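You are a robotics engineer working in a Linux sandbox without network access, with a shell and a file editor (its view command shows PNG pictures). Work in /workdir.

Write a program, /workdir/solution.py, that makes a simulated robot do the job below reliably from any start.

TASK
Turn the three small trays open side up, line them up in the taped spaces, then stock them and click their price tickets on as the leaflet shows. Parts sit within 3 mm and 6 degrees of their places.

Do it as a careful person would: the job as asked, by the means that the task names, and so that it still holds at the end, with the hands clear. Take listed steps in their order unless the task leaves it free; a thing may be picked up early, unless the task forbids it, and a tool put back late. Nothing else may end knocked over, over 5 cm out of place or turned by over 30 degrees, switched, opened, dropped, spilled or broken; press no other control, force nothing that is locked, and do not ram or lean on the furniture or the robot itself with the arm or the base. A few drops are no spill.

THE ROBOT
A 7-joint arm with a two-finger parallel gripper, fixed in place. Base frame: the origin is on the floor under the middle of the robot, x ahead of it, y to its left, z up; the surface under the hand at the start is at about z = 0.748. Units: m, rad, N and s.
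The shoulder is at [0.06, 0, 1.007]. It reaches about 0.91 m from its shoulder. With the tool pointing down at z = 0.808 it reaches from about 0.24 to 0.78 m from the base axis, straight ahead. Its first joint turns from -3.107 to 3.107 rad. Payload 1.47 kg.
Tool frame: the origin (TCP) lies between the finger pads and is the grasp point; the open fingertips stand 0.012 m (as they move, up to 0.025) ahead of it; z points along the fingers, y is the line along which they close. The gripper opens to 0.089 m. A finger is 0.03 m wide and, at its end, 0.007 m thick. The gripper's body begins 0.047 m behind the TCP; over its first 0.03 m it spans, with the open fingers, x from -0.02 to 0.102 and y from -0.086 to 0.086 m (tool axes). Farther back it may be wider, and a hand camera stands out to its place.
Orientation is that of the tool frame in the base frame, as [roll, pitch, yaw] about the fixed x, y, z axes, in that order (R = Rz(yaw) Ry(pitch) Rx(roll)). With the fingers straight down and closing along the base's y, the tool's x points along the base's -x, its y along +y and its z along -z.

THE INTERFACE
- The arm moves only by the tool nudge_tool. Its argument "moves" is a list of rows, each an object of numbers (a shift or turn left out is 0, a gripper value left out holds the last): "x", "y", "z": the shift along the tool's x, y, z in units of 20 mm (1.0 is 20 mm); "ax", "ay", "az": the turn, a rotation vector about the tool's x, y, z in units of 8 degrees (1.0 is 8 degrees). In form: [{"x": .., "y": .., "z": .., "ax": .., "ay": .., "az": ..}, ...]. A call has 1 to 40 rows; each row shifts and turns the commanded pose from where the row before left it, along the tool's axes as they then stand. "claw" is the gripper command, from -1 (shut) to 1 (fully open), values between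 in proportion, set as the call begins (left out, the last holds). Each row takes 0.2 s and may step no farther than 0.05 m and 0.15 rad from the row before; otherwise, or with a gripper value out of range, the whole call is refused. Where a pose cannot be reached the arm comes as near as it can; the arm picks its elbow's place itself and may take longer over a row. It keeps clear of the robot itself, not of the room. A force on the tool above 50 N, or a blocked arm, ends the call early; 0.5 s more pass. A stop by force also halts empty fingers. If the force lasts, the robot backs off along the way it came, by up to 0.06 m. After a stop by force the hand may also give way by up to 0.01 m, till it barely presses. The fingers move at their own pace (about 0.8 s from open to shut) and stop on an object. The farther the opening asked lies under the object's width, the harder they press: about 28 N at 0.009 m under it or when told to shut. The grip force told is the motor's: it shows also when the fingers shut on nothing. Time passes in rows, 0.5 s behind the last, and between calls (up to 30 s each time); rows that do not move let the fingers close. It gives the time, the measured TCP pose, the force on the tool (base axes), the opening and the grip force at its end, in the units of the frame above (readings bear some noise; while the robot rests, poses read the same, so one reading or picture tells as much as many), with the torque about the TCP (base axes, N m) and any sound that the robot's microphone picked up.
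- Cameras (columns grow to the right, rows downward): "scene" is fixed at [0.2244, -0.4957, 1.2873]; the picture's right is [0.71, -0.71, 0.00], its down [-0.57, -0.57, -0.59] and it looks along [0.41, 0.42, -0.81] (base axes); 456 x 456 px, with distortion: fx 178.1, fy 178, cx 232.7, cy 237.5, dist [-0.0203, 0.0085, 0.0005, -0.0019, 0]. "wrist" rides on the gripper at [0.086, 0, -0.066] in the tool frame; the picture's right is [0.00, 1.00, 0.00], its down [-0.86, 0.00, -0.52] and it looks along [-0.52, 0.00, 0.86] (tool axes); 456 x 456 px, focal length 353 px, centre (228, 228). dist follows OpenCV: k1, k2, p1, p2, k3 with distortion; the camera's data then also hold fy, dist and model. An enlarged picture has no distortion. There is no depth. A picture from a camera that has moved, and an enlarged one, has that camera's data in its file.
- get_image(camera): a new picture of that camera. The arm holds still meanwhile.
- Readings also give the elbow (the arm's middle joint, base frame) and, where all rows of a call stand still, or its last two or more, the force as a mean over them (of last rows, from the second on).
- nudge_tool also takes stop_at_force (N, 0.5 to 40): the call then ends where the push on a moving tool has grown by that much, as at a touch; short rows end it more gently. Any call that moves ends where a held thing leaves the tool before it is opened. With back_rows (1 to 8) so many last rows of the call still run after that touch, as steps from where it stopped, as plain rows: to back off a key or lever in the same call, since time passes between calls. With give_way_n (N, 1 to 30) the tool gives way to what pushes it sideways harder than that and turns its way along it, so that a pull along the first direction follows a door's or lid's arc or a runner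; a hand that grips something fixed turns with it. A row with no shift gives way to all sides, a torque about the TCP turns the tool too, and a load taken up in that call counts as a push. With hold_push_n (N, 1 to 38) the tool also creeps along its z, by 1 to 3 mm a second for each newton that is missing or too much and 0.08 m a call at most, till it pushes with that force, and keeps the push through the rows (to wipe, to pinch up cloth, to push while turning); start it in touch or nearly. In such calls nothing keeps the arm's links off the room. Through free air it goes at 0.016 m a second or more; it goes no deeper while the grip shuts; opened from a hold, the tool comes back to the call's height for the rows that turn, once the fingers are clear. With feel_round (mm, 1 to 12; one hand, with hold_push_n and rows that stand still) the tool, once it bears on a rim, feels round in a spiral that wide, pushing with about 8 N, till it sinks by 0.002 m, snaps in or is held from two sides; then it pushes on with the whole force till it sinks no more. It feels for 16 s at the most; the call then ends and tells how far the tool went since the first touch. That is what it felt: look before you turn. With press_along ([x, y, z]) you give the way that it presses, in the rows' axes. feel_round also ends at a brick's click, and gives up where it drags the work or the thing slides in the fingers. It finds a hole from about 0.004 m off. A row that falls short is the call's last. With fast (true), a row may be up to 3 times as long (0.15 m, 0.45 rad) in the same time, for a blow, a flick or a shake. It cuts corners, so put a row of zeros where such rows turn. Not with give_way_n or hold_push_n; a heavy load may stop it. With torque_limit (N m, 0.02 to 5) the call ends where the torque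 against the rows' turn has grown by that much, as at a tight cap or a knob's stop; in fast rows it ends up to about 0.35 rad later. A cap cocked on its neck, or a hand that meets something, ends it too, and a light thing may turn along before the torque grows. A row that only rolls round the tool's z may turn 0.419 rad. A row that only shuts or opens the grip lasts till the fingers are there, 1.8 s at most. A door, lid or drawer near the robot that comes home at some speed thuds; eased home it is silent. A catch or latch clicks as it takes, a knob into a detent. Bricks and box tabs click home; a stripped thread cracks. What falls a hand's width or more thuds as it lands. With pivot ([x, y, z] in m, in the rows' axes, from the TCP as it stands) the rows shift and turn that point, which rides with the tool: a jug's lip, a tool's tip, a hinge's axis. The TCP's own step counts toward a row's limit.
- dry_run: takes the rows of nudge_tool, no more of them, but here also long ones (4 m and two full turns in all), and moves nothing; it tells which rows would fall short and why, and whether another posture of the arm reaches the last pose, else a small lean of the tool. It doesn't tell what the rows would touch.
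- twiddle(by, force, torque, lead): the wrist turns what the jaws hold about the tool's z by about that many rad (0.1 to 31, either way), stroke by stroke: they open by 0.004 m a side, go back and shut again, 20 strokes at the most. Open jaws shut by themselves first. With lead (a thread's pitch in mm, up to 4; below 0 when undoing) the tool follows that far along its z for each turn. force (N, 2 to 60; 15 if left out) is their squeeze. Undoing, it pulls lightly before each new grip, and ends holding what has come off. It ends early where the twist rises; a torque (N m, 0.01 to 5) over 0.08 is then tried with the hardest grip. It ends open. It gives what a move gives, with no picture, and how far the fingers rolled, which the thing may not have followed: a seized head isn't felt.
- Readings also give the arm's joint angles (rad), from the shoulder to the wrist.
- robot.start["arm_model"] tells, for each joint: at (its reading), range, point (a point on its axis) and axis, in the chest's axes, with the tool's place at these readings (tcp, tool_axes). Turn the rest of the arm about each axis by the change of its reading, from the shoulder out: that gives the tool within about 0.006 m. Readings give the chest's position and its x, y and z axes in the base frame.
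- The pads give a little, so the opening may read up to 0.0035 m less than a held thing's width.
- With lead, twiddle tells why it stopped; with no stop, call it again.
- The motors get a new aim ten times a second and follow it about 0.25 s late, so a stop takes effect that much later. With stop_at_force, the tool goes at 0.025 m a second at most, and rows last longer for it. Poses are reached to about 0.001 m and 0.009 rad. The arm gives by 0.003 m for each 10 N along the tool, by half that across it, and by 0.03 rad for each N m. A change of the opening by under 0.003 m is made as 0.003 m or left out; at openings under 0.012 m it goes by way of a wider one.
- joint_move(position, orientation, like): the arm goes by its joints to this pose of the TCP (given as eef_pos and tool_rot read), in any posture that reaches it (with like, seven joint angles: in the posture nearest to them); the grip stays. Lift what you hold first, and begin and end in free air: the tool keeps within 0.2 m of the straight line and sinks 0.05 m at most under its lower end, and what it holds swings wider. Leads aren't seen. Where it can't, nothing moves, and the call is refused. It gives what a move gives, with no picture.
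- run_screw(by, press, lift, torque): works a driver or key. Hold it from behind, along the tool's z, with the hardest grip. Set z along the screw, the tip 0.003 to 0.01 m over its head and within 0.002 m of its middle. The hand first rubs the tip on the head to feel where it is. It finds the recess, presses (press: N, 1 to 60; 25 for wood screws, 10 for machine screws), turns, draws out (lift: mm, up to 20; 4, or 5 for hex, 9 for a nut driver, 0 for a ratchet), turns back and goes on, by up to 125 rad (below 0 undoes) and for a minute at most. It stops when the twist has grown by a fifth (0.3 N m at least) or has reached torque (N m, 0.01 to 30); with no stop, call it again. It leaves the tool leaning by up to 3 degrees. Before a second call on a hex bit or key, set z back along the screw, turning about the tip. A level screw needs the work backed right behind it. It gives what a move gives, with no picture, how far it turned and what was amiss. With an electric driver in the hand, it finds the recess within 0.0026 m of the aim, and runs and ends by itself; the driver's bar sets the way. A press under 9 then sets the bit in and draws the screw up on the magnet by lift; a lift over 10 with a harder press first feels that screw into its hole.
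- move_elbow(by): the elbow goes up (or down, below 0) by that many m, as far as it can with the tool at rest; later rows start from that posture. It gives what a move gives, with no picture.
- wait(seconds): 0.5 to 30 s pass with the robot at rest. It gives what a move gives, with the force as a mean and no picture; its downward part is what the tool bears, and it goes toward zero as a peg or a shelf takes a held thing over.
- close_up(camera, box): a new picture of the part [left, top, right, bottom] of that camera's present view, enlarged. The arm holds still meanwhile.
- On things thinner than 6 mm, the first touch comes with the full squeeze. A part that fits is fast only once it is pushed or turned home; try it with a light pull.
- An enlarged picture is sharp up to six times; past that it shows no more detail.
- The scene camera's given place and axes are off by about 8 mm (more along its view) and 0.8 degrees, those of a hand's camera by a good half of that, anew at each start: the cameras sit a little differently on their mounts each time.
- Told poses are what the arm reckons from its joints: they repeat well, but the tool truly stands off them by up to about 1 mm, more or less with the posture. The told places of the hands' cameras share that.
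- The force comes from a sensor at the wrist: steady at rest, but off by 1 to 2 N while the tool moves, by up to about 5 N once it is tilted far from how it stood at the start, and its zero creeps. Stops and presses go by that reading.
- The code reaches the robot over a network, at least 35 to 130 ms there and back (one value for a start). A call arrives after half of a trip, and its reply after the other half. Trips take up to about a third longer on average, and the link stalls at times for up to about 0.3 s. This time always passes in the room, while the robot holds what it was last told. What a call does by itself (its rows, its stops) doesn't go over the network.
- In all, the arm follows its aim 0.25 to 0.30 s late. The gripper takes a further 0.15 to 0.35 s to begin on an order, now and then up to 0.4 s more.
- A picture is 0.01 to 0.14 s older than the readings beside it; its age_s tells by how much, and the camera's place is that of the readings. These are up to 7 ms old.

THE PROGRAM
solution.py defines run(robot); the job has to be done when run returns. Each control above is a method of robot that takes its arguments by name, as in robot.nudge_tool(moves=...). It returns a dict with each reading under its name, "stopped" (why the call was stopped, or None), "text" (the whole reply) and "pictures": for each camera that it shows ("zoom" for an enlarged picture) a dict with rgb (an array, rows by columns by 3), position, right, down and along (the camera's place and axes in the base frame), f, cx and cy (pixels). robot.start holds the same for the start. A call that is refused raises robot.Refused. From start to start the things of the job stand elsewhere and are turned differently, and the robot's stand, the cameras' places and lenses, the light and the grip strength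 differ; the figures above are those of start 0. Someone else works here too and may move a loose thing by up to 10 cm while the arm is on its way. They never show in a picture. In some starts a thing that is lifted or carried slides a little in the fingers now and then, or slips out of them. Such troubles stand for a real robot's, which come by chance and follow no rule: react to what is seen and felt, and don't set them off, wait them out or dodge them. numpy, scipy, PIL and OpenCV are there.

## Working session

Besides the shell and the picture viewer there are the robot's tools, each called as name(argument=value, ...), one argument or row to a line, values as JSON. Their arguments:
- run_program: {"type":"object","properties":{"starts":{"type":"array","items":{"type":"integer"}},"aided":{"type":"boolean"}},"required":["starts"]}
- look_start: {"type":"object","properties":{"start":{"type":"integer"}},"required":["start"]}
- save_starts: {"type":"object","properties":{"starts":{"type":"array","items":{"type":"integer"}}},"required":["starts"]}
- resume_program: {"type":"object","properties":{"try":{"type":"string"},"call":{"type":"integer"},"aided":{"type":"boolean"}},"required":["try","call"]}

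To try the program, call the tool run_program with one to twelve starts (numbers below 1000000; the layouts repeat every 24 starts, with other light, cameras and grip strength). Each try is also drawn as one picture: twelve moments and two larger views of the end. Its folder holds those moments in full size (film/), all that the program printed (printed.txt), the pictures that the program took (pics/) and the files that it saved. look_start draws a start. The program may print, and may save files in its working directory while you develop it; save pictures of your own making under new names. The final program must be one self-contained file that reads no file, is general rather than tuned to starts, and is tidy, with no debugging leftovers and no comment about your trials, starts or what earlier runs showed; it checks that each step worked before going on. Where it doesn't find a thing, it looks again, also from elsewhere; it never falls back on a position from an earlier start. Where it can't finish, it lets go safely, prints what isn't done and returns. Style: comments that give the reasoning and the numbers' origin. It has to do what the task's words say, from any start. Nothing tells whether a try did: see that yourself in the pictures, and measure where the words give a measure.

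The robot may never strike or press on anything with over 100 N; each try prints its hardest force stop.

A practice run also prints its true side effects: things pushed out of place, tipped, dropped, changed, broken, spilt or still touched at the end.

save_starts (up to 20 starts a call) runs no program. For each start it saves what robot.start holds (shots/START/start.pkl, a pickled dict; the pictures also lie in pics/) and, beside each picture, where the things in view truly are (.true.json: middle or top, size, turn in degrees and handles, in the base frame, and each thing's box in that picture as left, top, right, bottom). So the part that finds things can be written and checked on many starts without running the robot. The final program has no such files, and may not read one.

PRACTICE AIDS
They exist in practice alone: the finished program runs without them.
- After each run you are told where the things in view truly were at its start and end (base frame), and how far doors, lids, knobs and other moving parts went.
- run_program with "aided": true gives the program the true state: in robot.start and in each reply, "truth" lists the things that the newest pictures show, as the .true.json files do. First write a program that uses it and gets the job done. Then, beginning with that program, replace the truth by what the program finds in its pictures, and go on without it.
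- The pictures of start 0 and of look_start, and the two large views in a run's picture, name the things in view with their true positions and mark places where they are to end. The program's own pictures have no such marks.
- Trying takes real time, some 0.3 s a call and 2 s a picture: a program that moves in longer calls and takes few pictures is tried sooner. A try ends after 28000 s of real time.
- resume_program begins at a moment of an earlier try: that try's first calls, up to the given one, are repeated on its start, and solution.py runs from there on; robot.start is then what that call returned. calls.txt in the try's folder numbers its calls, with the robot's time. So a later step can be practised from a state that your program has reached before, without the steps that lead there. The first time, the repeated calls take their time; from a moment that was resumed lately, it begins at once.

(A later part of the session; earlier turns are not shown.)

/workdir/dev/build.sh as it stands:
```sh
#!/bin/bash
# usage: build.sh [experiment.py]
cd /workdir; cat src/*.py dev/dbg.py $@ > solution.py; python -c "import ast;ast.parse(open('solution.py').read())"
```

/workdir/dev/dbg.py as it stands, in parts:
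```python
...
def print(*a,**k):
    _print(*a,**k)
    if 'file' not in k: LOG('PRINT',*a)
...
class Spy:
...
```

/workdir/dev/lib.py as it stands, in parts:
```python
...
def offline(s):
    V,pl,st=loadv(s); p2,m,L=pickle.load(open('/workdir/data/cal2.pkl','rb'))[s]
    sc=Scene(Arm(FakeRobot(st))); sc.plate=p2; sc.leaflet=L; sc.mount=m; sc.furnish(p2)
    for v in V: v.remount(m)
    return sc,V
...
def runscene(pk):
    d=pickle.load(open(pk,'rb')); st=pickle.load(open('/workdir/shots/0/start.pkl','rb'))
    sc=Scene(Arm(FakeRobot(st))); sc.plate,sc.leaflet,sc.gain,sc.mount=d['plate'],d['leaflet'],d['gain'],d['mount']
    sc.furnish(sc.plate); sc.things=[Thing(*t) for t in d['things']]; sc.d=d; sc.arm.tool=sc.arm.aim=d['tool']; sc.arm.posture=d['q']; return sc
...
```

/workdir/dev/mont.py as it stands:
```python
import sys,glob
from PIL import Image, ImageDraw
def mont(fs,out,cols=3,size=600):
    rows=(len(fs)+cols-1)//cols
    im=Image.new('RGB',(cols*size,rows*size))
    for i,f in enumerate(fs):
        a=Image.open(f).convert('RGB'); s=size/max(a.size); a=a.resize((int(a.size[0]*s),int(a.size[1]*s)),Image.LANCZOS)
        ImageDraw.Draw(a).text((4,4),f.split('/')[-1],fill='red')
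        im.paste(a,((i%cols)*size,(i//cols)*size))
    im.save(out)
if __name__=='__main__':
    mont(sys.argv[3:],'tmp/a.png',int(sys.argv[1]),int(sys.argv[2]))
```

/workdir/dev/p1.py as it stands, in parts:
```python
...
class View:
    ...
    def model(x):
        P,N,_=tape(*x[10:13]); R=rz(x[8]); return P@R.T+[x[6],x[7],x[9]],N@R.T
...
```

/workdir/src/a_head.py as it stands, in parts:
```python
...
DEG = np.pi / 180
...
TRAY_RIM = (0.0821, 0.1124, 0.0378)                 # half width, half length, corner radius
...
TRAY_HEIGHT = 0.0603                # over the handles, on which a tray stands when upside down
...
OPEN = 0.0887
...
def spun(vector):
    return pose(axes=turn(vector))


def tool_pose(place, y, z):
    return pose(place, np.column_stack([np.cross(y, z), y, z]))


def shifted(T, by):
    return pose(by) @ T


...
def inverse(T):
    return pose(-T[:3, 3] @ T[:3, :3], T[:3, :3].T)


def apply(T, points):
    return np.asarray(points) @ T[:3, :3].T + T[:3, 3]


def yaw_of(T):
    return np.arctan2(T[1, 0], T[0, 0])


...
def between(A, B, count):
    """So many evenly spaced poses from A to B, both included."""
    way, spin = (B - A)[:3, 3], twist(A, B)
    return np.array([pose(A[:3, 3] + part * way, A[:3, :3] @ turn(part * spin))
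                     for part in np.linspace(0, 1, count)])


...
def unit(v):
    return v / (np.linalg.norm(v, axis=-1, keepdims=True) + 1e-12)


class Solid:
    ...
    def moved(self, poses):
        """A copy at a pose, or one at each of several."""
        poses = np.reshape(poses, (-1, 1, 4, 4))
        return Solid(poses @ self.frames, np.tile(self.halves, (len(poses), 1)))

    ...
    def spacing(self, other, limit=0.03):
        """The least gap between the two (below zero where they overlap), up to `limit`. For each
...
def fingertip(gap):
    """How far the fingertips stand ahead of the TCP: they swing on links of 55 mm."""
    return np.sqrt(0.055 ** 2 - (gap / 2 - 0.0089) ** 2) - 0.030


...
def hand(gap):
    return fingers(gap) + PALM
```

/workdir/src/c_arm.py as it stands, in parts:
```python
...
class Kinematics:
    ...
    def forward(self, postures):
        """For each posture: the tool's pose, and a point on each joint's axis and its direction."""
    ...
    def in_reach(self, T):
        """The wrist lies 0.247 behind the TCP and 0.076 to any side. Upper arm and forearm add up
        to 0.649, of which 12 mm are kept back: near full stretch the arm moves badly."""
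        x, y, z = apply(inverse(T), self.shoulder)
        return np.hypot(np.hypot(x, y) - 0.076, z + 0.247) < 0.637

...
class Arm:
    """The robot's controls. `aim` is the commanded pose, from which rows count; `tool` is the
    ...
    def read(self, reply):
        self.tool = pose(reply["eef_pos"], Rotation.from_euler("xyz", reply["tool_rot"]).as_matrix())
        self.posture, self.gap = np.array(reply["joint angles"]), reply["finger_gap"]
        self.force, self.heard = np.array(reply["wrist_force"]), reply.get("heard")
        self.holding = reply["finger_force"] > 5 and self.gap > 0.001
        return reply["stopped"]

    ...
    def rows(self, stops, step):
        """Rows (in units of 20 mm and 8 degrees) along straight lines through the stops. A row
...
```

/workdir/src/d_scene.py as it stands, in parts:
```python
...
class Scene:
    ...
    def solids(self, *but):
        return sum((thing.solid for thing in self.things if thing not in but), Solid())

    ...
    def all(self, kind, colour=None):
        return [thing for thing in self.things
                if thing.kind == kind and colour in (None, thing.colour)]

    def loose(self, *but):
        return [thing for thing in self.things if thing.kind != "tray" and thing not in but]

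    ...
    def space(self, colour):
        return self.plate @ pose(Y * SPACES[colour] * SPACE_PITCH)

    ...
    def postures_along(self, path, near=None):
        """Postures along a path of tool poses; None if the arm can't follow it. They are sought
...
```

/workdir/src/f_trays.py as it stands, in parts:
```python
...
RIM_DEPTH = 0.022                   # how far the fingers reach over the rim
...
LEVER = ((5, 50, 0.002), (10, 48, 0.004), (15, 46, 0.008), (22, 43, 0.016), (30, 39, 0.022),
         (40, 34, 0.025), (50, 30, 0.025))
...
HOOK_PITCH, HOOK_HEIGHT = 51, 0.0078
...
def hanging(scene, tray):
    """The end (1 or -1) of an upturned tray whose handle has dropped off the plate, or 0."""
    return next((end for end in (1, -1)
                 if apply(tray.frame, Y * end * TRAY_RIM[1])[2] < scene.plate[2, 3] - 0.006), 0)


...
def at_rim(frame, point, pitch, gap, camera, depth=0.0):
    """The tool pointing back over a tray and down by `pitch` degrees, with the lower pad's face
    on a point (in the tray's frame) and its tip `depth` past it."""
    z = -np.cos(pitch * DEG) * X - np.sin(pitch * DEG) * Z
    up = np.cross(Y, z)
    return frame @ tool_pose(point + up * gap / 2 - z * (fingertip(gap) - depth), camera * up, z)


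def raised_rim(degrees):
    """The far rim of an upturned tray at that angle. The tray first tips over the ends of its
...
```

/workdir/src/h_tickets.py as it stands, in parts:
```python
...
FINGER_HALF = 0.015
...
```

```bash
cd /workdir; python dev/mont.py 2 600 runs/047_start16/n0064.jpg runs/047_start16/film/$(ls runs/047_start16/film | tail -1) runs/047_start18/n0117.jpg runs/047_start18/film/$(ls runs/047_start18/film | tail -1); ls runs/047_start16/film
```

```text
00_0s.png
01_12s.png
02_23s.png
03_28s.png
04_52s.png
05_63s.png
06_75s.png
07_86s.png
08_110s.png
09_117s.png
10_134s.png
11_148s.png
```

View /workdir/tmp/a.png

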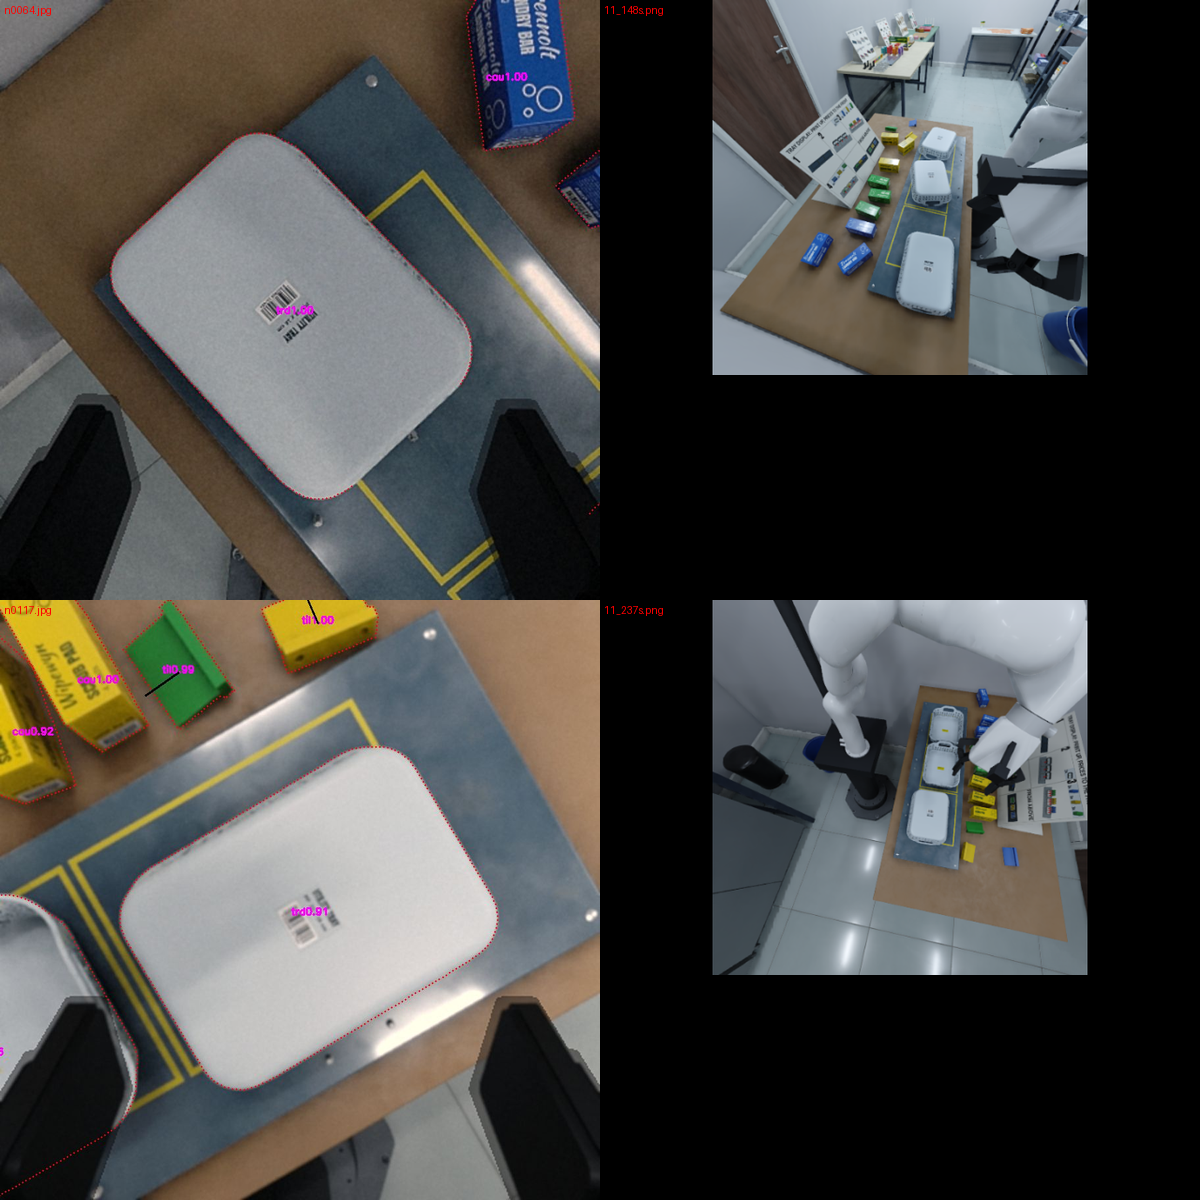

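```bash
cd /workdir; grep -n -v "press \|hover\|barcode" runs/047_start6/log.txt | cut -c1-250 | sed -n '/click the blue/,$p' | head -48; cat dev/lib.py | head -70
```

```text
284:[820 t1233 cpu61] STEP click the blue ticket on
285:[829 t1242 cpu62] examine blue ticket [0.3, 1.0, 0.66] [ 226.5 -316.5  -16. ]
286:[829 t1242 cpu62] examined blue ticket lying 1.0 [ 225.9 -317.3  -16. ] z [ 1.   0.1 -0.2] x [-0.2 -0.  -1. ]
287:[829 t1242 cpu62] MOVE ticket blue lying -> lying cost 0.66 grip 0.0 tilt 0.0 0.0 open 88.7 88.7 rooms 0.21 0.06 from [ 225.9 -317.3  -16. ] to [ 170. -200.  -16.]
289:[835 t1253 cpu62] shut tool [ 609.6 -323.2  760.1] err [0.  0.1 0.3] F [0.3 0.6 0.1] gap 70.1
290:[837 t1256 cpu62] lifted tool [ 609.  -323.2  844.4] err [-0.6  0.1 -0.4] F [ 0.7  0.6 -0.2] gap 70.1
291:[841 t1264 cpu62] put tool [ 553.9 -204.5  760.8] err [0.2 0.2 0.5] F [0.6 0.7 0.4] gap 70.1
292:[853 t1276 cpu63] examine blue ticket [0.38, 1.0, 0.65] [ 170.3 -199.5  -16. ]
293:[853 t1276 cpu63] examined blue ticket lying 1.0 [ 170.2 -199.5  -16. ] z [ 1.  -0.  -0.2] x [-0.2  0.  -1. ]
294:[853 t1276 cpu63] MOVE ticket blue lying -> up cost 3.37 grip 0.88 tilt 36.0 65.31 open 88.7 88.7 rooms 0.66 0.47 from [ 170.2 -199.5  -16. ] to [-110. -510.  -16.]
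296:[861 t1291 cpu63] shut tool [ 573.1 -204.1  765.4] err [0.7 0.1 0.3] F [0.8 0.2 0.3] gap 70.1
297:[863 t1294 cpu63] lifted tool [ 573.7 -204.1  850.2] err [1.3 0.1 0.1] F [ 0.8  0.  -0.1] gap 70.1
298:[869 t1305 cpu63] put tool [ 272.1 -514.6  764.5] err [ 0.1 -0.2  1.3] F [-0.2  1.3  3.1] gap 70.1
299:[882 t1319 cpu63] examine blue ticket [1.0, 0.35, 0.53] [-109.  -509.8  -16. ]
300:[882 t1319 cpu63] examined blue ticket up 1.0 [-109.2 -509.6  -16. ] z [0. 0. 1.] x [1. 0. 0.]
301:[882 t1319 cpu63] MOVE ticket blue up -> up cost 2.46 grip 0.0 tilt 0.0 0.0 open 28.0 28.0 rooms 1.21 1.25 from [-109.2 -509.6  -16. ] to [-124.3 -238.     0. ]
303:[889 t1330 cpu63] shut tool [ 291.6 -514.4  774.5] err [ 0.3 -0.3  0.2] F [0.7 0.6 1. ] gap 4.0
304:[891 t1334 cpu63] lifted tool [ 290.9 -513.4  858.8] err [-0.4  0.7 -0.5] F [0.5 0.6 0. ] gap 4.0
305:[896 t1343 cpu63] PRINT Trying to click the blue ticket on: the arm fell short.
306:[899 t1352 cpu63] STEP click the blue ticket on
307:[919 t1379 cpu64] examine blue None [] [-107.8 -250.    20.1]
308:[926 t1390 cpu67] tumbled [('t', 0.64), ('t', 0.63), ('t', 0.6), ('t', 0.57), ('t', 0.55)] [0.88, 0.8, 0.81, 0.79, 0.88]
309:[966 t1440 cpu68] examine blue ticket [0.41, 0.42, 0.49] [  26.4 -165.3    3. ]
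310:[972 t1448 cpu71] tumbled [('c', 0.57), ('c', 0.56), ('c', 0.56), ('c', 0.56), ('c', 0.55), ('t', 0.42), ('t', 0.41), ('t', 0.41), ('t', 0.41), ('t', 0.4)] [0.92, 0.92, 0.92, 0.92, 0.92]
312:[977 t1456 cpu71] examined blue carton up 0.92 [   1.  -179.2    3. ] z [0. 0. 1.] x [1. 0. 0.]
313:[997 t1485 cpu72] examine blue None [] [-107.8 -249.5   20.1]
314:[1007 t1500 cpu75] tumbled [('t', 0.68), ('t', 0.66), ('t', 0.65), ('t', 0.64), ('t', 0.64)] [0.98, 0.98, 0.86, 0.78, 0.87]
315:[1007 t1500 cpu75] examined blue ticket askew 0.98 [-118.  -235.9   12.3] z [ 1.   0.  -0.2] x [ 0.2 -0.   1. ]
316:[1019 t1516 cpu75] examine blue ticket [] [-118.  -235.9   12.3]
317:[1025 t1522 cpu77] tumbled [('t', 0.63), ('t', 0.62), ('t', 0.54), ('t', 0.51), ('t', 0.51)] [0.84, 0.72, 0.73]
318:[1027 t1527 cpu77] REFUSED [-1.  -0.7 -0.   2.5  0.2  1.1 -0.2] [-0.9 -1.1  0.2  2.6 -0.1  1.1  0.5]
319:[1029 t1529 cpu77] PRINT Trying to click the blue ticket on: the blue ticket isn't where it was.
320:[1030 t1532 cpu77] STEP click the blue ticket on
321:[1073 t1582 cpu80] PRINT Trying to click the blue ticket on: the blue ticket isn't where it was.
322:[1074 t1585 cpu80] STEP click the blue ticket on
323:[1083 t1597 cpu80] examine blue carton [0.91] [   1.4 -179.1    3. ]
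325:[1083 t1597 cpu80] examined blue carton up 0.91 [   1.  -179.3    3. ] z [0. 0. 1.] x [ 1. -0.  0.]
326:[1098 t1622 cpu80] examine blue carton [0.94] [  -0.  -294.8    3. ]
328:[1098 t1622 cpu80] examined blue carton up 0.94 [  -0.2 -295.7    3. ] z [0. 0. 1.] x [ 1. -0.  0.]
329:[1146 t1684 cpu82] examine blue None [] [-110.4 -235.7   20.1]
330:[1153 t1693 cpu84] tumbled [('t', 0.66), ('t', 0.64), ('t', 0.63), ('t', 0.62), ('t', 0.61)] [0.95, 0.94, 0.76, 0.77, 0.86]
331:[1153 t1693 cpu84] examined blue ticket askew 0.95 [-118.1 -235.7   11.8] z [ 1.   0.  -0.2] x [ 0.2 -0.   1. ]
332:[1167 t1714 cpu84] examine blue ticket [] [-118.1 -235.7   11.8]
333:[1175 t1727 cpu87] tumbled [('t', 0.58), ('t', 0.53), ('t', 0.53), ('t', 0.52), ('t', 0.5)] [0.79, 0.74, 0.42, 0.75, 0.54]
334:[1178 t1734 cpu87] PRINT Trying to click the blue ticket on: the blue ticket isn't where it was.
335:[1179 t1737 cpu87] STEP click the blue ticket on
336:[1188 t1747 cpu87] examine blue carton [0.93] [   1.4 -179.9    3. ]
338:[1188 t1747 cpu87] examined blue carton up 0.93 [   1.2 -179.5    3. ] z [0. 0. 1.] x [ 1. -0.  0.]
import glob,pickle,time,sys
for f in sorted(glob.glob('/workdir/src/*.py')): exec(compile(open(f).read(),f,'exec'))
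np.set_printoptions(precision=2,suppress=True,linewidth=200)
CAL=pickle.load(open('/workdir/data/cal.pkl','rb'))
def loadv(s,t='t',cal=True):
    log,st=pickle.load(open(f'/workdir/data/{t}{s}.pkl','rb')); x,g=CAL[s]; V=[]
    if not cal: g=white_balance(log[1:4])
    for p in log: V.append(View(p,fingers(OPEN).moved(pose(p['p'],p['R'])),g,x[:6]*cal))
    return V,flat(x[6],x[7],x[9],x[8]),st
def overlay(v,things,k=2):
    im=cv2.resize(np.clip(v.rgb*(0.5+0.5*v.clear[...,None]),0,255).astype('u1'),None,fx=k,fy=k,interpolation=cv2.INTER_CUBIC)
    for t in things:
        if v.pixel(t.place)<=0.05/v.focal: continue
        for u in v.project(t.outline(v)[0])*k: cv2.circle(im,(int(u[0]),int(u[1])),1,(255,0,0),-1)
        u=v.project(t.place)*k; cv2.putText(im,f'{t.kind[0]}{t.state[0]}{t.quality:.2f}',(int(u[0])-25,int(u[1])),0,.5,(255,0,255),2)
        if t.state=='lying': cv2.line(im,tuple(map(int,u)),tuple(map(int,v.project(t.place+0.03*t.frame[:3,0])*k)),(0,0,0),2)
    return im
def show(ims,cols,f='/workdir/tmp/a.png'):
    ims=list(ims)
    while len(ims)%cols: ims.append(ims[0]*0)
    cv2.imwrite(f,np.vstack([np.hstack(ims[i:i+cols]) for i in range(0,len(ims),cols)])[...,::-1])

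class FakeRobot:
    class Refused(Exception): pass
    def __init__(s,st): s.start=st
def offline(s):
    V,pl,st=loadv(s); p2,m,L=pickle.load(open('/workdir/data/cal2.pkl','rb'))[s]
    sc=Scene(Arm(FakeRobot(st))); sc.plate=p2; sc.leaflet=L; sc.mount=m; sc.furnish(p2)
    for v in V: v.remount(m)
    return sc,V
def pack(T): return [(t.kind,t.colour,t.state,t.frame,t.quality) for t in T]
def loaded(s):
    sc,V=offline(s); sc.things=[Thing(*t) for t in pickle.load(open('/workdir/data/things.pkl','rb'))[s]]; return sc
import json,os

def runscene(pk):
    d=pickle.load(open(pk,'rb')); st=pickle.load(open('/workdir/shots/0/start.pkl','rb'))
    sc=Scene(Arm(FakeRobot(st))); sc.plate,sc.leaflet,sc.gain,sc.mount=d['plate'],d['leaflet'],d['gain'],d['mount']
    sc.furnish(sc.plate); sc.things=[Thing(*t) for t in d['things']]; sc.d=d; sc.arm.tool=sc.arm.aim=d['tool']; sc.arm.posture=d['q']; return sc
def runview(sc,png,gap=OPEN):
    j=json.load(open(png[:-4]+'.json')); p={k:np.array(j[k]) for k in ('position','right','down','along','f','cx','cy')}; p['rgb']=cv2.imread(png)[...,::-1]
    up=-p['down']; z=np.cos(CAMERA_TILT)*p['along']+np.sin(CAMERA_TILT)*up; T=tool_pose(p['position'],p['right'],z)@pose(-CAMERA)
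    return View(p,fingers(gap).moved(T),sc.gain,sc.mount)
import glob,json
def picof(pk):
    """the wrist picture that belongs to a notice pickle"""
    d=pickle.load(open(pk,'rb')); eye=apply(d['tool'],CAMERA); run=os.path.dirname(pk); n=int(pk[-8:-4])
    fs=sorted(glob.glob(run+'/pics/*_wrist.json'),key=lambda f:int(os.path.basename(f).split('_')[0]))[1:]
    ns=[int(l.split()[0]) for l in open(run+'/calls.txt') if 'get_image' in l][-len(fs):]
    c=[(np.linalg.norm(np.array(json.load(open(f))['position'])-eye),f,k) for f,k in zip(fs,ns)]
    c=[(abs(k-n),f) for e,f,k in c if e<min(x[0] for x in c)+1e-3]
    return min(c)[1][:-5]+'.png'
def LOG(*a): pass
def SHOW(*a): pass
def KEEP(*a): pass
def DBG(*a): pass
```

```bash
cd /workdir; sed -n '888,900p' runs/047_start6/calls.txt | cut -c1-400; grep -n -v "press \|hover\|barcode" runs/047_start6/log.txt | cut -c1-250 | sed -n '/^339/,$p' | grep -v "examine\|tumbled" | head -30
```

```text
888 1335.5 s joint_move
889 1337.4 s joint_move
890 1339.2 s joint_move
891 1340.9 s nudge_tool
892 1342.9 s nudge_tool
893 1347.4 s nudge_tool
894 1348.7 s nudge_tool
895 1351.5 s nudge_tool
896 1353.1 s nudge_tool
897 1355.2 s joint_move
898 1357.2 s joint_move
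899 1357.3 s get_image
900 1359.2 s joint_move
339:[1199 t1762 cpu88] REFUSED [-1.1 -0.1 -0.   2.   0.4  0.8 -0.8] [-1.2 -0.7 -0.1  2.6  0.5  1.2 -1.6]
346:[1278 t1876 cpu96] PRINT Trying to click the blue ticket on: the blue ticket isn't where it was.
347:[1279 t1879 cpu96] STEP click the blue ticket on
356:[1364 t1992 cpu102] MOVE carton blue up -> up cost 4.29 grip 1.04 tilt 12.0 12.0 open 43.6 64.0 rooms 2.49 0.06 from [   0.5 -295.3    3. ] to [ 170. -200.  -16.]
358:[1372 t2006 cpu102] shut tool [ 404.1 -299.9  808.4] err [ 0.1 -0.1  0.1] F [0.9 0.1 0.5] gap 40.0
359:[1374 t2009 cpu102] lifted tool [ 403.7 -299.8  893.5] err [-0.3  0.   0.2] F [ 1.   0.1 -2.6] gap 40.0
360:[1378 t2017 cpu102] put tool [ 573.3 -203.4  790.3] err [ 0.1 -0.2  0.5] F [ 0.9  0.4 -2.3] gap 40.0
363:[1395 t2037 cpu104] MOVE carton blue up -> up cost 3.53 grip 0.0 tilt 0.0 0.0 open 43.6 64.0 rooms 2.5 0.07 from [   0.8 -237.4    3. ] to [205. -80. -16.]
365:[1402 t2052 cpu104] shut tool [ 401.8 -242.2  808.6] err [ 0.3 -0.3 -0.2] F [1.  0.7 0.2] gap 40.0
366:[1404 t2055 cpu104] lifted tool [ 401.6 -241.7  893.9] err [0.1 0.2 0.1] F [ 0.8  0.4 -2.6] gap 40.0
367:[1408 t2064 cpu104] put tool [605.9 -84.4 790.7] err [0.1 0.3 0.4] F [ 0.7  0.1 -2.5] gap 40.0
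370:[1425 t2085 cpu105] MOVE carton blue up -> up cost 2.27 grip 0.0 tilt 0.0 0.0 open 48.0 64.0 rooms 1.2 0.08 from [   2.  -179.7    3. ] to [205.  40. -16.]
372:[1432 t2098 cpu105] shut tool [ 402.9 -184.   809. ] err [0.2 0.2 0.2] F [0.9 0.4 0. ] gap 40.0
373:[1434 t2101 cpu105] lifted tool [ 402.3 -184.   893.7] err [-0.4  0.2 -0.1] F [ 1.   0.4 -2.6] gap 40.0
374:[1438 t2108 cpu105] put tool [606.2  35.7 790.2] err [ 0.3  0.4 -0.1] F [ 1.   0.5 -2.5] gap 40.0
377:[1455 t2129 cpu106] PRINT Trying to click the blue ticket on: there is no room for the hand.
378:[1456 t2132 cpu106] STEP click the blue ticket on
381:[1465 t2140 cpu106] PRINT Trying to click the blue ticket on: there is no room for the hand.
382:[1466 t2144 cpu106] STEP click the blue ticket on
385:[1477 t2156 cpu107] PRINT Trying to click the blue ticket on: there is no room for the hand.
386:[1478 t2159 cpu107] STEP click the blue ticket on
389:[1495 t2185 cpu107] PRINT Trying to click the blue ticket on: there is no room for the hand.
390:[1496 t2188 cpu107] STEP click the blue ticket on
393:[1507 t2200 cpu108] PRINT Trying to click the blue ticket on: there is no room for the hand.
394:[1508 t2203 cpu108] PRINT Not done: click the blue ticket on; check the green cartons and their tray; check the yellow cartons and their tray; check the blue cartons and their tray.
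```

```bash
cd /workdir; cat > tmp/t1.py <<'E'
exec(open('/workdir/dev/lib.py').read())
sc=runscene('runs/047_start16/n0064.pkl'); tray=sc.all('tray','green')[0]; end=hanging(sc,tray); print(end, sc.plate[:3,3])
gap=0.04
inward = -end * unit(tray.frame[:3, 1] * (1, 1, 0))
wall = apply(tray.frame, (0, end * 0.1050, TRAY_HEIGHT - 0.024))
for side in (1,-1):
    touch = tool_pose(wall - inward * FINGER_HALF + Z * fingertip(gap), side * np.cross(inward, Z), -Z)
    start = shifted(touch, -0.008 * inward)
    path = [shifted(start, 0.09 * Z), start, shifted(touch, 0.08 * inward + 0.02 * Z)]
    print([sc.arm.model.in_reach(T) for T in path],[round(hand(gap).moved(path).spacing(o),4) for o in (sc.ground,sc.walls,sc.column,sc.solids(*sc.all('tray')))], sc.postures_along(path))
sc=runscene('runs/047_start18/n0117.pkl'); tray=sc.all('tray','blue')[0]; goal=sc.space('blue')
print(sc.plate[:3,3], [(str(t),t.state,apply(inverse(sc.plate),t.place)*1e3) for t in sc.loose() if apply(inverse(sc.plate),t.place)[1]<-0.1])
tip = np.array([TRAY_RIM[0] + 0.004, 0, HOOK_HEIGHT])
rim = raised_rim(LEVER[-1][0]) - LEVER[-1][2] * X
for camera in (1, -1):
        hook = at_rim(tray.frame, tip, HOOK_PITCH, OPEN, camera)
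        lever = [at_rim(tray.frame, tip - 0.011 * X, HOOK_PITCH, OPEN, camera)]
        lever += [at_rim(tray.frame, raised_rim(angle) - push * X, pitch, OPEN, camera, 0.011) for angle, pitch, push in LEVER]
        shut = [(gap, at_rim(tray.frame, rim, LEVER[-1][1], gap, camera, 0.011)) for gap in (0.062, 0.036)]
        lifted = shifted(shut[-1][1], 0.032 * Z)
        over = shifted(lifted, 0.01 * Z) @ spun(X * camera * 20 * DEG)
        down = at_rim(goal, np.array([-0.075, 0, 0.047]), 98, 0.004, camera, RIM_DEPTH)
        above = shifted(down, 0.10 * Z)
        path = [shifted(hook, 0.09 * Z), hook, *lever, lifted, over, *between(over, above, 5)[1:], down]
        print([sc.arm.model.in_reach(T) for T in path],[round(hand(0.004).moved(path).spacing(o),4) for o in (sc.ground,sc.walls,sc.column,sc.solids(tray))], sc.postures_along(path) is not None)
        print([round(hand(OPEN).moved([hook,*lever]).spacing(o),4) for o in (sc.ground,sc.walls,sc.column,sc.solids(tray))])
        for t in sc.things:
            s=[round(hand(OPEN).moved(T).spacing(t.solid)*1e3,1) for T in [hook,*lever]]
            if min(s)<5: print(t,s)
E
python tmp/t1.py
```

```text
1 [0.4  0.2  0.76]
[np.False_, np.False_, np.True_] [np.float64(0.022), 0.03, 0.03, 0.03] None
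[np.False_, np.False_, np.True_] [np.float64(0.022), np.float64(0.0204), 0.03, 0.03] None
[ 0.5  -0.06  0.76] [('blue ticket', 'lying', array([ 319.78, -351.01,  -16.  ])), ('yellow carton', 'up', array([ 189.85, -137.49,  -16.  ])), ('yellow ticket', 'lying', array([ 154.51, -365.45,  -16.  ])), ('green ticket', 'lying', array([ 174.25, -257.15,  -16.  ])), ('yellow carton', 'up', array([ 199.21, -198.7 ,  -16.  ]))]
[np.False_, np.True_, np.True_, np.True_, np.True_, np.True_, np.True_, np.True_, np.True_, np.True_, np.False_, np.True_, np.True_, np.True_, np.True_, np.True_, np.True_] [np.float64(0.0203), 0.03, 0.03, 0.03] False
[np.float64(0.0034), 0.03, 0.03, np.float64(0.0143)]
blue tray [np.float64(3.3), np.float64(-1.5), np.float64(-8.6), np.float64(-15.4), np.float64(-17.2), np.float64(-11.4), np.float64(8.6), 30.0, 30.0]
[np.False_, np.True_, np.True_, np.True_, np.True_, np.True_, np.True_, np.True_, np.True_, np.True_, np.False_, np.True_, np.True_, np.True_, np.True_, np.True_, np.True_] [np.float64(0.0203), 0.03, 0.03, 0.03] False
[np.float64(0.0034), 0.03, 0.03, np.float64(0.0143)]
blue tray [np.float64(3.3), np.float64(-1.5), np.float64(-8.6), np.float64(-15.4), np.float64(-17.2), np.float64(-11.4), np.float64(8.6), 30.0, 30.0]
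```

```bash
cd /workdir; cat > tmp/t2.py <<'E'
exec(open('/workdir/dev/lib.py').read())
for s in range(20):
    sc,V=offline(s); st=sc.arm.robot.start
    print(s, sc.plate[:3,3], round(yaw_of(sc.plate)/DEG,1), sc.arm.model.shoulder, None if sc.leaflet is None else apply(inverse(sc.plate),sc.leaflet[:3,3]))
E
python tmp/t2.py; cat > tmp/t1.py <<'E'
exec(open('/workdir/dev/lib.py').read())
import json
print(open('runs/047_start6/calls.txt').read().count('\n'))
E
grep -n "fell short\|REFUSED" runs/047_*/log.txt | cut -c1-200
```

```text
0 [ 0.4  -0.11  0.75] -0.0 [0.06 0.   1.01] [ 0.29  0.   -0.01]
1 [ 0.4  -0.01  0.76] 0.1 [ 0.06 -0.    1.01] [ 0.28  0.04 -0.01]
2 [ 0.4  -0.    0.76] 0.0 [ 0.06 -0.    1.01] [ 0.29 -0.04 -0.02]
3 [ 0.45 -0.05  0.76] 0.0 [0.06 0.   1.01] [ 0.29 -0.   -0.01]
4 [0.4  0.09 0.76] 0.1 [0.06 0.   1.01] [ 0.29  0.01 -0.02]
5 [ 0.4  -0.15  0.75] -0.0 [0.06 0.   1.01] [ 0.3   0.02 -0.01]
6 [ 0.4  -0.    0.76] 0.1 [0.06 0.   1.01] [ 0.29  0.03 -0.01]
7 [ 0.45 -0.1   0.76] -0.0 [0.06 0.   1.01] [ 0.29  0.03 -0.01]
8 [0.4  0.09 0.76] 0.0 [ 0.06 -0.    1.01] [ 0.27  0.04 -0.01]
9 [ 0.4  -0.1   0.75] -0.1 [0.06 0.   1.01] [ 0.28  0.03 -0.01]
10 [ 0.4  -0.05  0.76] 0.0 [ 0.06 -0.    1.01] [ 0.28  0.04 -0.01]
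11 [ 0.45 -0.01  0.76] -0.1 [0.06 0.   1.01] [ 0.28 -0.01 -0.02]
12 [ 0.45 -0.    0.76] 0.1 [0.06 0.   1.01] [ 0.3  -0.01 -0.01]
13 [ 0.4  -0.01  0.76] 0.1 [0.06 0.   1.01] [ 0.27 -0.   -0.02]
14 [ 0.4  -0.11  0.75] 0.0 [0.06 0.   1.01] [ 0.29  0.   -0.02]
15 [ 0.4  -0.05  0.76] 0.2 [0.06 0.   1.01] [ 0.29 -0.05 -0.01]
16 [0.4  0.2  0.76] 0.0 [ 0.06 -0.    1.01] [ 0.3  -0.02 -0.02]
17 [ 0.45 -0.06  0.76] -0.0 [0.06 0.   1.01] [ 0.29 -0.02 -0.02]
18 [ 0.5  -0.06  0.75] -0.0 [0.06 0.   1.01] [ 0.28 -0.03 -0.01]
19 [ 0.45 -0.11  0.76] -0.0 [ 0.06 -0.    1.01] [ 0.29  0.02 -0.02]
runs/047_start1/log.txt:193:[554 t805 cpu34] REFUSED [ 1.1 -0.4  0.2  2.6 -0.5  1.1  2. ] [ 0.7 -0.4  1.1  2.6 -0.5  1.2  2.7]
runs/047_start1/log.txt:237:[688 t985 cpu41] REFUSED [-1.5 -0.7  1.2  2.3  0.5  1.7  2.7] [-1.1 -1.1  0.7  2.7  0.6  1.7  2.5]
runs/047_start13/log.txt:174:[493 t730 cpu34] REFUSED [ 0.7 -0.4  0.9  2.6 -0.3  1.2  1.7] [ 0.7 -0.4  1.1  2.6 -0.5  1.2  2.7]
runs/047_start13/log.txt:212:[591 t852 cpu36] REFUSED [-0.2 -0.7  0.3  2.7  0.1  1.5  2.6] [-0.9 -1.   0.6  2.7  0.5  1.6  2.7]
runs/047_start15/log.txt:226:[633 t973 cpu48] REFUSED [ 0.3 -0.7  0.6  2.6  0.3  1.3  0.2] [ 0.3 -0.8  0.9  2.6  0.2  1.3  1.3]
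runs/047_start15/log.txt:227:[635 t976 cpu48] REFUSED [ 0.3 -0.8  0.9  2.6  0.2  1.3  1.4] [ 0.2 -0.9  1.3  2.6  0.1  1.3  2.5]
runs/047_start17/log.txt:229:[647 t948 cpu43] REFUSED [ 0.8 -0.2  0.2  2.3 -0.4  1.3  2.4] [ 0.1 -0.9  1.3  2.6  0.1  1.1  2.5]
runs/047_start2/log.txt:63:[178 t275 cpu20] PRINT While backing off: the arm fell short
runs/047_start2/log.txt:305:[836 t1202 cpu47] REFUSED [-1.5 -0.7  1.2  2.3  0.5  1.7  2.7] [-1.1 -1.1  0.7  2.7  0.6  1.7  2.5]
runs/047_start2/log.txt:318:[862 t1240 cpu49] PRINT While backing off: the arm fell short
runs/047_start5/log.txt:146:[436 t658 cpu32] PRINT While backing off: the arm fell short
runs/047_start5/log.txt:215:[631 t916 cpu40] REFUSED [ 0.7 -0.6  0.2  2.7 -0.3  1.3  2.2] [-0.1 -1.   1.   2.7  0.2  1.4  2.5]
runs/047_start5/log.txt:309:[912 t1293 cpu60] REFUSED [-0.1 -0.7  0.5  2.6  0.3  1.3  0.7] [-0.1 -0.8  0.8  2.7  0.3  1.4  1.6]
runs/047_start5/log.txt:310:[914 t1295 cpu60] REFUSED [-0.  -0.8  0.7  2.7  0.2  1.3  1.6] [-0.1 -1.   1.   2.7  0.2  1.4  2.5]
runs/047_start6/log.txt:109:[355 t552 cpu28] REFUSED [ 0.  -0.6  0.8  2.5  0.2  1.   1.3] [-0.1 -0.9  1.3  2.7  0.   1.   2.4]
runs/047_start6/log.txt:111:[363 t564 cpu30] REFUSED [ 0.  -0.5  0.7  2.4  0.1  1.   1.2] [-0.1 -0.9  1.3  2.6  0.   1.   2.4]
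runs/047_start6/log.txt:240:[697 t1052 cpu46] REFUSED [ 0.7 -0.4  0.9  2.6 -0.3  1.2  1.7] [ 0.7 -0.4  1.1  2.6 -0.5  1.2  2.7]
runs/047_start6/log.txt:281:[815 t1225 cpu61] REFUSED [ 0.2 -0.5  0.3  2.6 -0.3  1.4  2.4] [-0.9 -1.   0.6  2.7  0.5  1.6  2.7]
runs/047_start6/log.txt:305:[896 t1343 cpu63] PRINT Trying to click the blue ticket on: the arm fell short.
runs/047_start6/log.txt:318:[1027 t1527 cpu77] REFUSED [-1.  -0.7 -0.   2.5  0.2  1.1 -0.2] [-0.9 -1.1  0.2  2.6 -0.1  1.1  0.5]
runs/047_start6/log.txt:339:[1199 t1762 cpu88] REFUSED [-1.1 -0.1 -0.   2.   0.4  0.8 -0.8] [-1.2 -0.7 -0.1  2.6  0.5  1.2 -1.6]
```

```bash
cd /workdir; cat > dev/x23.py <<'E'
def run(robot):
    arm=Arm(Spy(robot)); np.set_printoptions(precision=3)
    print(arm.posture, arm.tool, arm.model.low, arm.model.high, arm.model.forward(arm.posture)[0][0][:3,3])
    T=shifted(arm.tool,-0.074*Z)
    r=robot.dry_run(moves=arm.rows([T],0.015)); print(r['text'][:600])
    r=robot.nudge_tool(moves=arm.rows([T],0.015)); print(r['text'][:1200])
E
dev/build.sh dev/x23.py; ls runs/047_start6/n08*.pkl
```

```text
runs/047_start6/n0812.pkl
runs/047_start6/n0822.pkl
runs/047_start6/n0846.pkl
runs/047_start6/n0875.pkl
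```

resume_program(
  try="047_start6",
  call=890,
)

```text
start 6: the program ran to its end; ended at 1342 s after 2 calls; force stops 0; side effects: none; picture: runs/048_start6/film.png
truly, at the start (base frame, m): 
truly, at the end (base frame, m): small basket tray middle [0.402, 0.233, 0.786], turned -90.0 degrees; small basket tray middle [0.401, -0.004, 0.786], turned -90.0 degrees; small basket tray middle [0.401, -0.242, 0.786], turned -90.0 degrees; dish bar pack middle [0.4, 0.234, 0.779], turned 0.0 degrees; dish bar pack middle [0.401, 0.176, 0.779], turned 0.0 degrees; dish bar pack middle [0.4, 0.291, 0.779], turned 180.0 degrees; scrub pad pack middle [0.401, -0.004, 0.786], turned 0.0 degrees; scrub pad pack middle [0.4, 0.054, 0.786], turned 0.0 degrees; scrub pad pack middle [0.401, -0.062, 0.786], turned 0.0 degrees; laundry bar pack middle [0.401, -0.184, 0.782], turned 0.0 degrees; laundry bar pack middle [0.4, -0.242, 0.782], turned 0.0 degrees; laundry bar pack middle [0.4, -0.3, 0.782], turned -180.0 degrees; price ticket middle [0.291, -0.512, 0.764], turned 90.0 degrees
[-0.817 -0.365 -0.024  2.686 -0.014  0.813 -2.403] [[-0.003  1.     0.002  0.277]
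 [ 1.     0.003 -0.005 -0.242]
 [-0.005  0.002 -1.     0.876]
 [ 0.     0.     0.     1.   ]] [-3.054 -2.025 -3.054 -0.052 -2.    -1.658 -3.054] [3.054 2.059 3.054 3.159 2.    3.107 3.054] [ 0.277 -0.243  0.877]
every row is in reach
time_s: 1342.3
eef_pos: [0.2766, -0.2425, 0.8015]
tool_rot: [-3.14, 0.0, 1.571]
wrist_force: [0.4, 0.3, 0.4]
moment: [-0.05, 0.04, 0.02]
finger_gap: 0.0
finger_force: 21.9
joint angles: [-0.801, -0.147, -0.042, 2.758, -0.016, 0.531, -2.4]
elbow: [0.065, -0.0079, 1.3051]
joints allow a turn about the tool's z of: [6.283, -0.698]
chest position: [0.0001, 0.0002, 1.0071]
chest axes: [[1.0, 0.0, 0.0], [0.0, 1.0, 0.0], [0.0, 0.0, 1.0]]
```

```bash
cd /workdir; ls runs/048_start6 runs/048_start6/film runs/047_start6/film; tail -5 runs/048_start6/calls.txt; sed -n '880,887p' runs/047_start6/calls.txt; python dev/mont.py 3 456 runs/047_start6/s0885_hover.jpg runs/048_start6/film/$(ls runs/048_start6/film | tail -1) runs/047_start6/s1007_exam.jpg; ls runs/047_start6/s08* runs/047_start6/s09* runs/047_start6/s10*
```

```text
runs/047_start6/film:
00_0s.png
01_61s.png
02_126s.png
03_203s.png
04_316s.png
05_484s.png
06_741s.png
07_912s.png
08_1122s.png
09_1381s.png
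10_1795s.png
11_2203s.png

runs/048_start6:
calls.txt
film
film.png
log.txt
printed.txt
solution.py

runs/048_start6/film:
00_0s.png
01_38s.png
02_97s.png
03_143s.png
04_226s.png
05_316s.png
06_484s.png
07_663s.png
08_819s.png
09_959s.png
10_1181s.png
11_1342s.png
888 1336.8 s joint_move
889 1338.7 s joint_move
890 1340.6 s joint_move
891 1340.6 s dry_run
892 1342.3 s nudge_tool
880 1322.5 s joint_move
881 1324.1 s nudge_tool
882 1324.2 s get_image
883 1325.1 s nudge_tool
884 1329.1 s nudge_tool
885 1330.5 s nudge_tool
886 1331.9 s nudge_tool
887 1333.6 s nudge_tool
runs/047_start6/s0820_exam.jpg
runs/047_start6/s0829_exam.jpg
runs/047_start6/s0832_hover.jpg
runs/047_start6/s0853_exam.jpg
runs/047_start6/s0858_hover.jpg
runs/047_start6/s0882_exam.jpg
runs/047_start6/s0886_hover.jpg
runs/047_start6/s0977_exam.jpg
runs/047_start6/s1007_exam.jpg
runs/047_start6/s1083_exam.jpg
runs/047_start6/s1098_exam.jpgTraceback (most recent call last):
  File "/workdir/dev/mont.py", line 12, in <module>
    mont(sys.argv[3:],'tmp/a.png',int(sys.argv[1]),int(sys.argv[2]))
    ~~~~^^^^^^^^^^^^^^^^^^^^^^^^^^^^^^^^^^^^^^^^^^^^^^^^^^^^^^^^^^^^
  File "/workdir/dev/mont.py", line 7, in mont
    a=Image.open(f).convert('RGB'); s=size/max(a.size); a=a.resize((int(a.size[0]*s),int(a.size[1]*s)),Image.LANCZOS)
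      ~~~~~~~~~~^^^
    fp = builtins.open(filename, "rb")
FileNotFoundError: [Errno 2] No such file or directory: 'runs/047_start6/s0885_hover.jpg'
```

```bash
cd /workdir; for s in 2 6; do grep -n -B7 -A12 "met something over" runs/047_start$s/log.txt | grep -v barcode | cut -c1-230; echo; done
```

```text
165-[442 t646 cpu32] seen yellow up [-0.1 -0.6  0. ] 0.01 1.0 1 0.0
166-[442 t646 cpu32] stock yellow [(array([-0.4,  0.8]), 0.1, 1.0)]
167-[444 t648 cpu33] MOVE carton yellow up -> up cost 2.89 grip 0.0 tilt 0.0 0.0 open 64.0 43.6 rooms 0.12 2.77 from [ 230.3 -201.1  -16. ] to [-0.  57.7  3. ]
168-[447 t652 cpu33] hover 0.99 1.0 0.93 [ 0.  -0.6] -0.0
169-[450 t659 cpu33] shut tool [ 630.4 -204.7  799.6] err [-0.1  0.3  0.6] F [ 0.7  0.4 -0.2] gap 39.2
170-[452 t662 cpu33] lifted tool [ 630.7 -205.3  884.2] err [ 0.2 -0.3  0.2] F [ 0.7  0.6 -0.8] gap 39.2
171-[456 t669 cpu33] STOPPED nudge_tool stopped in row 11: the held thing left the tool; the commanded pose is now the measured one
172:[456 t669 cpu33] PRINT Trying to stock the yellow cartons: the yellow carton met something over its place.
173-[457 t672 cpu33] STEP stock the yellow cartons
174-[469 t687 cpu34] examine yellow carton [0.93] [-1.4 58.7  3. ]
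176-[469 t687 cpu34] examined yellow carton up 0.93 [-1.3 58.8  3. ] z [0. 0. 1.] x [ 1. -0.  0.]
177-[471 t689 cpu34] seen yellow up [-0.4 -0.7  0. ] 0.04 1.0 1 0.0
178-[471 t689 cpu34] stock yellow [(array([-0.5,  1. ]), 0.1, 1.0), (array([-0.8,  0.3]), 0.1, 1.0)]
179-[474 t693 cpu34] MOVE carton yellow up -> up cost 2.66 grip 0.01 tilt 0.0 0.0 open 64.0 43.6 rooms 0.1 2.25 from [ 234.2 -300.   -16. ] to [ -0.2 -58.3   3. ]
180-[477 t698 cpu34] hover 0.93 0.99 0.57 [ 0.1 -0.4] -0.02
181-[480 t704 cpu34] shut tool [ 634.7 -304.   799.2] err [ 0.3 -0.1  0.2] F [ 1.   0.  -0.1] gap 39.2
182-[482 t707 cpu34] lifted tool [ 634.1 -303.6  883. ] err [-0.3  0.3 -1. ] F [ 0.8  0.2 -0.7] gap 39.2
183-[487 t716 cpu34] put tool [400.4 -62.2 818.6] err [0.4 0.2 0.1] F [ 0.8  0.3 -0.5] gap 39.2
184-[494 t725 cpu34] seen yellow up [-0.5 -0.6  0. ] 0.03 1.0 1 0.0

65-[205 t329 cpu19] examined green carton up 0.94 [194.  101.3 -16. ] z [0. 0. 1.] x [0.9 0.3 0. ]
66-[208 t333 cpu19] seen green up [ 1.4 -0.3  0. ] 0.05 0.9 1 0.0
67-[208 t333 cpu19] stock green [(array([-0.7,  0.5]), 0.2, 1.0)]
68-[211 t338 cpu21] MOVE carton green up -> up cost 4.77 grip 0.0 tilt 0.0 0.0 open 66.0 45.6 rooms 0.08 2.19 from [194.1 101.4 -16. ] to [  0.7 299.8   3. ]
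69-[214 t342 cpu21] hover 0.85 1.0 0.85 [-0.2  0.3] -0.21
70-[217 t349 cpu21] shut tool [595.1  96.6 783.7] err [ 0.  -0.1  0.1] F [0.3 0.  0.4] gap 42.0
71-[219 t352 cpu21] lifted tool [594.7  96.6 868.6] err [-0.4 -0.1  0. ] F [ 0.4  0.1 -1.9] gap 42.0
72:[228 t368 cpu21] PRINT Trying to stock the green cartons: the green carton met something over its place.
73-[231 t373 cpu21] STEP stock the green cartons
74-[241 t384 cpu22] examine green carton [0.94] [194.3 101.6 -16. ]
76-[241 t384 cpu22] examined green carton up 0.94 [194.4 101.6 -16. ] z [0. 0. 1.] x [0.9 0.3 0. ]
77-[249 t393 cpu22] examine yellow ticket [0.37, 0.23, 0.46] [205.4 -63.8 -16. ]
78-[255 t400 cpu23] tumbled [('c', 0.91), ('c', 0.91), ('c', 0.91), ('c', 0.91), ('c', 0.91)] [0.92, 0.92, 0.92, 0.92, 0.92]
80-[260 t407 cpu23] examined yellow carton up 0.93 [186.1 -54.7 -16. ] z [0. 0. 1.] x [ 1.  -0.2  0. ]
81-[269 t417 cpu23] examine yellow carton [0.99] [ 186.6 -208.2  -16. ]
83-[269 t417 cpu23] examined yellow carton up 0.99 [ 186.3 -208.   -16. ] z [0. 0. 1.] x [-1.  0.  0.]
84-[272 t421 cpu24] seen green up [ 1.2 -0.1  0. ] 0.07 0.98 1 0.0
```

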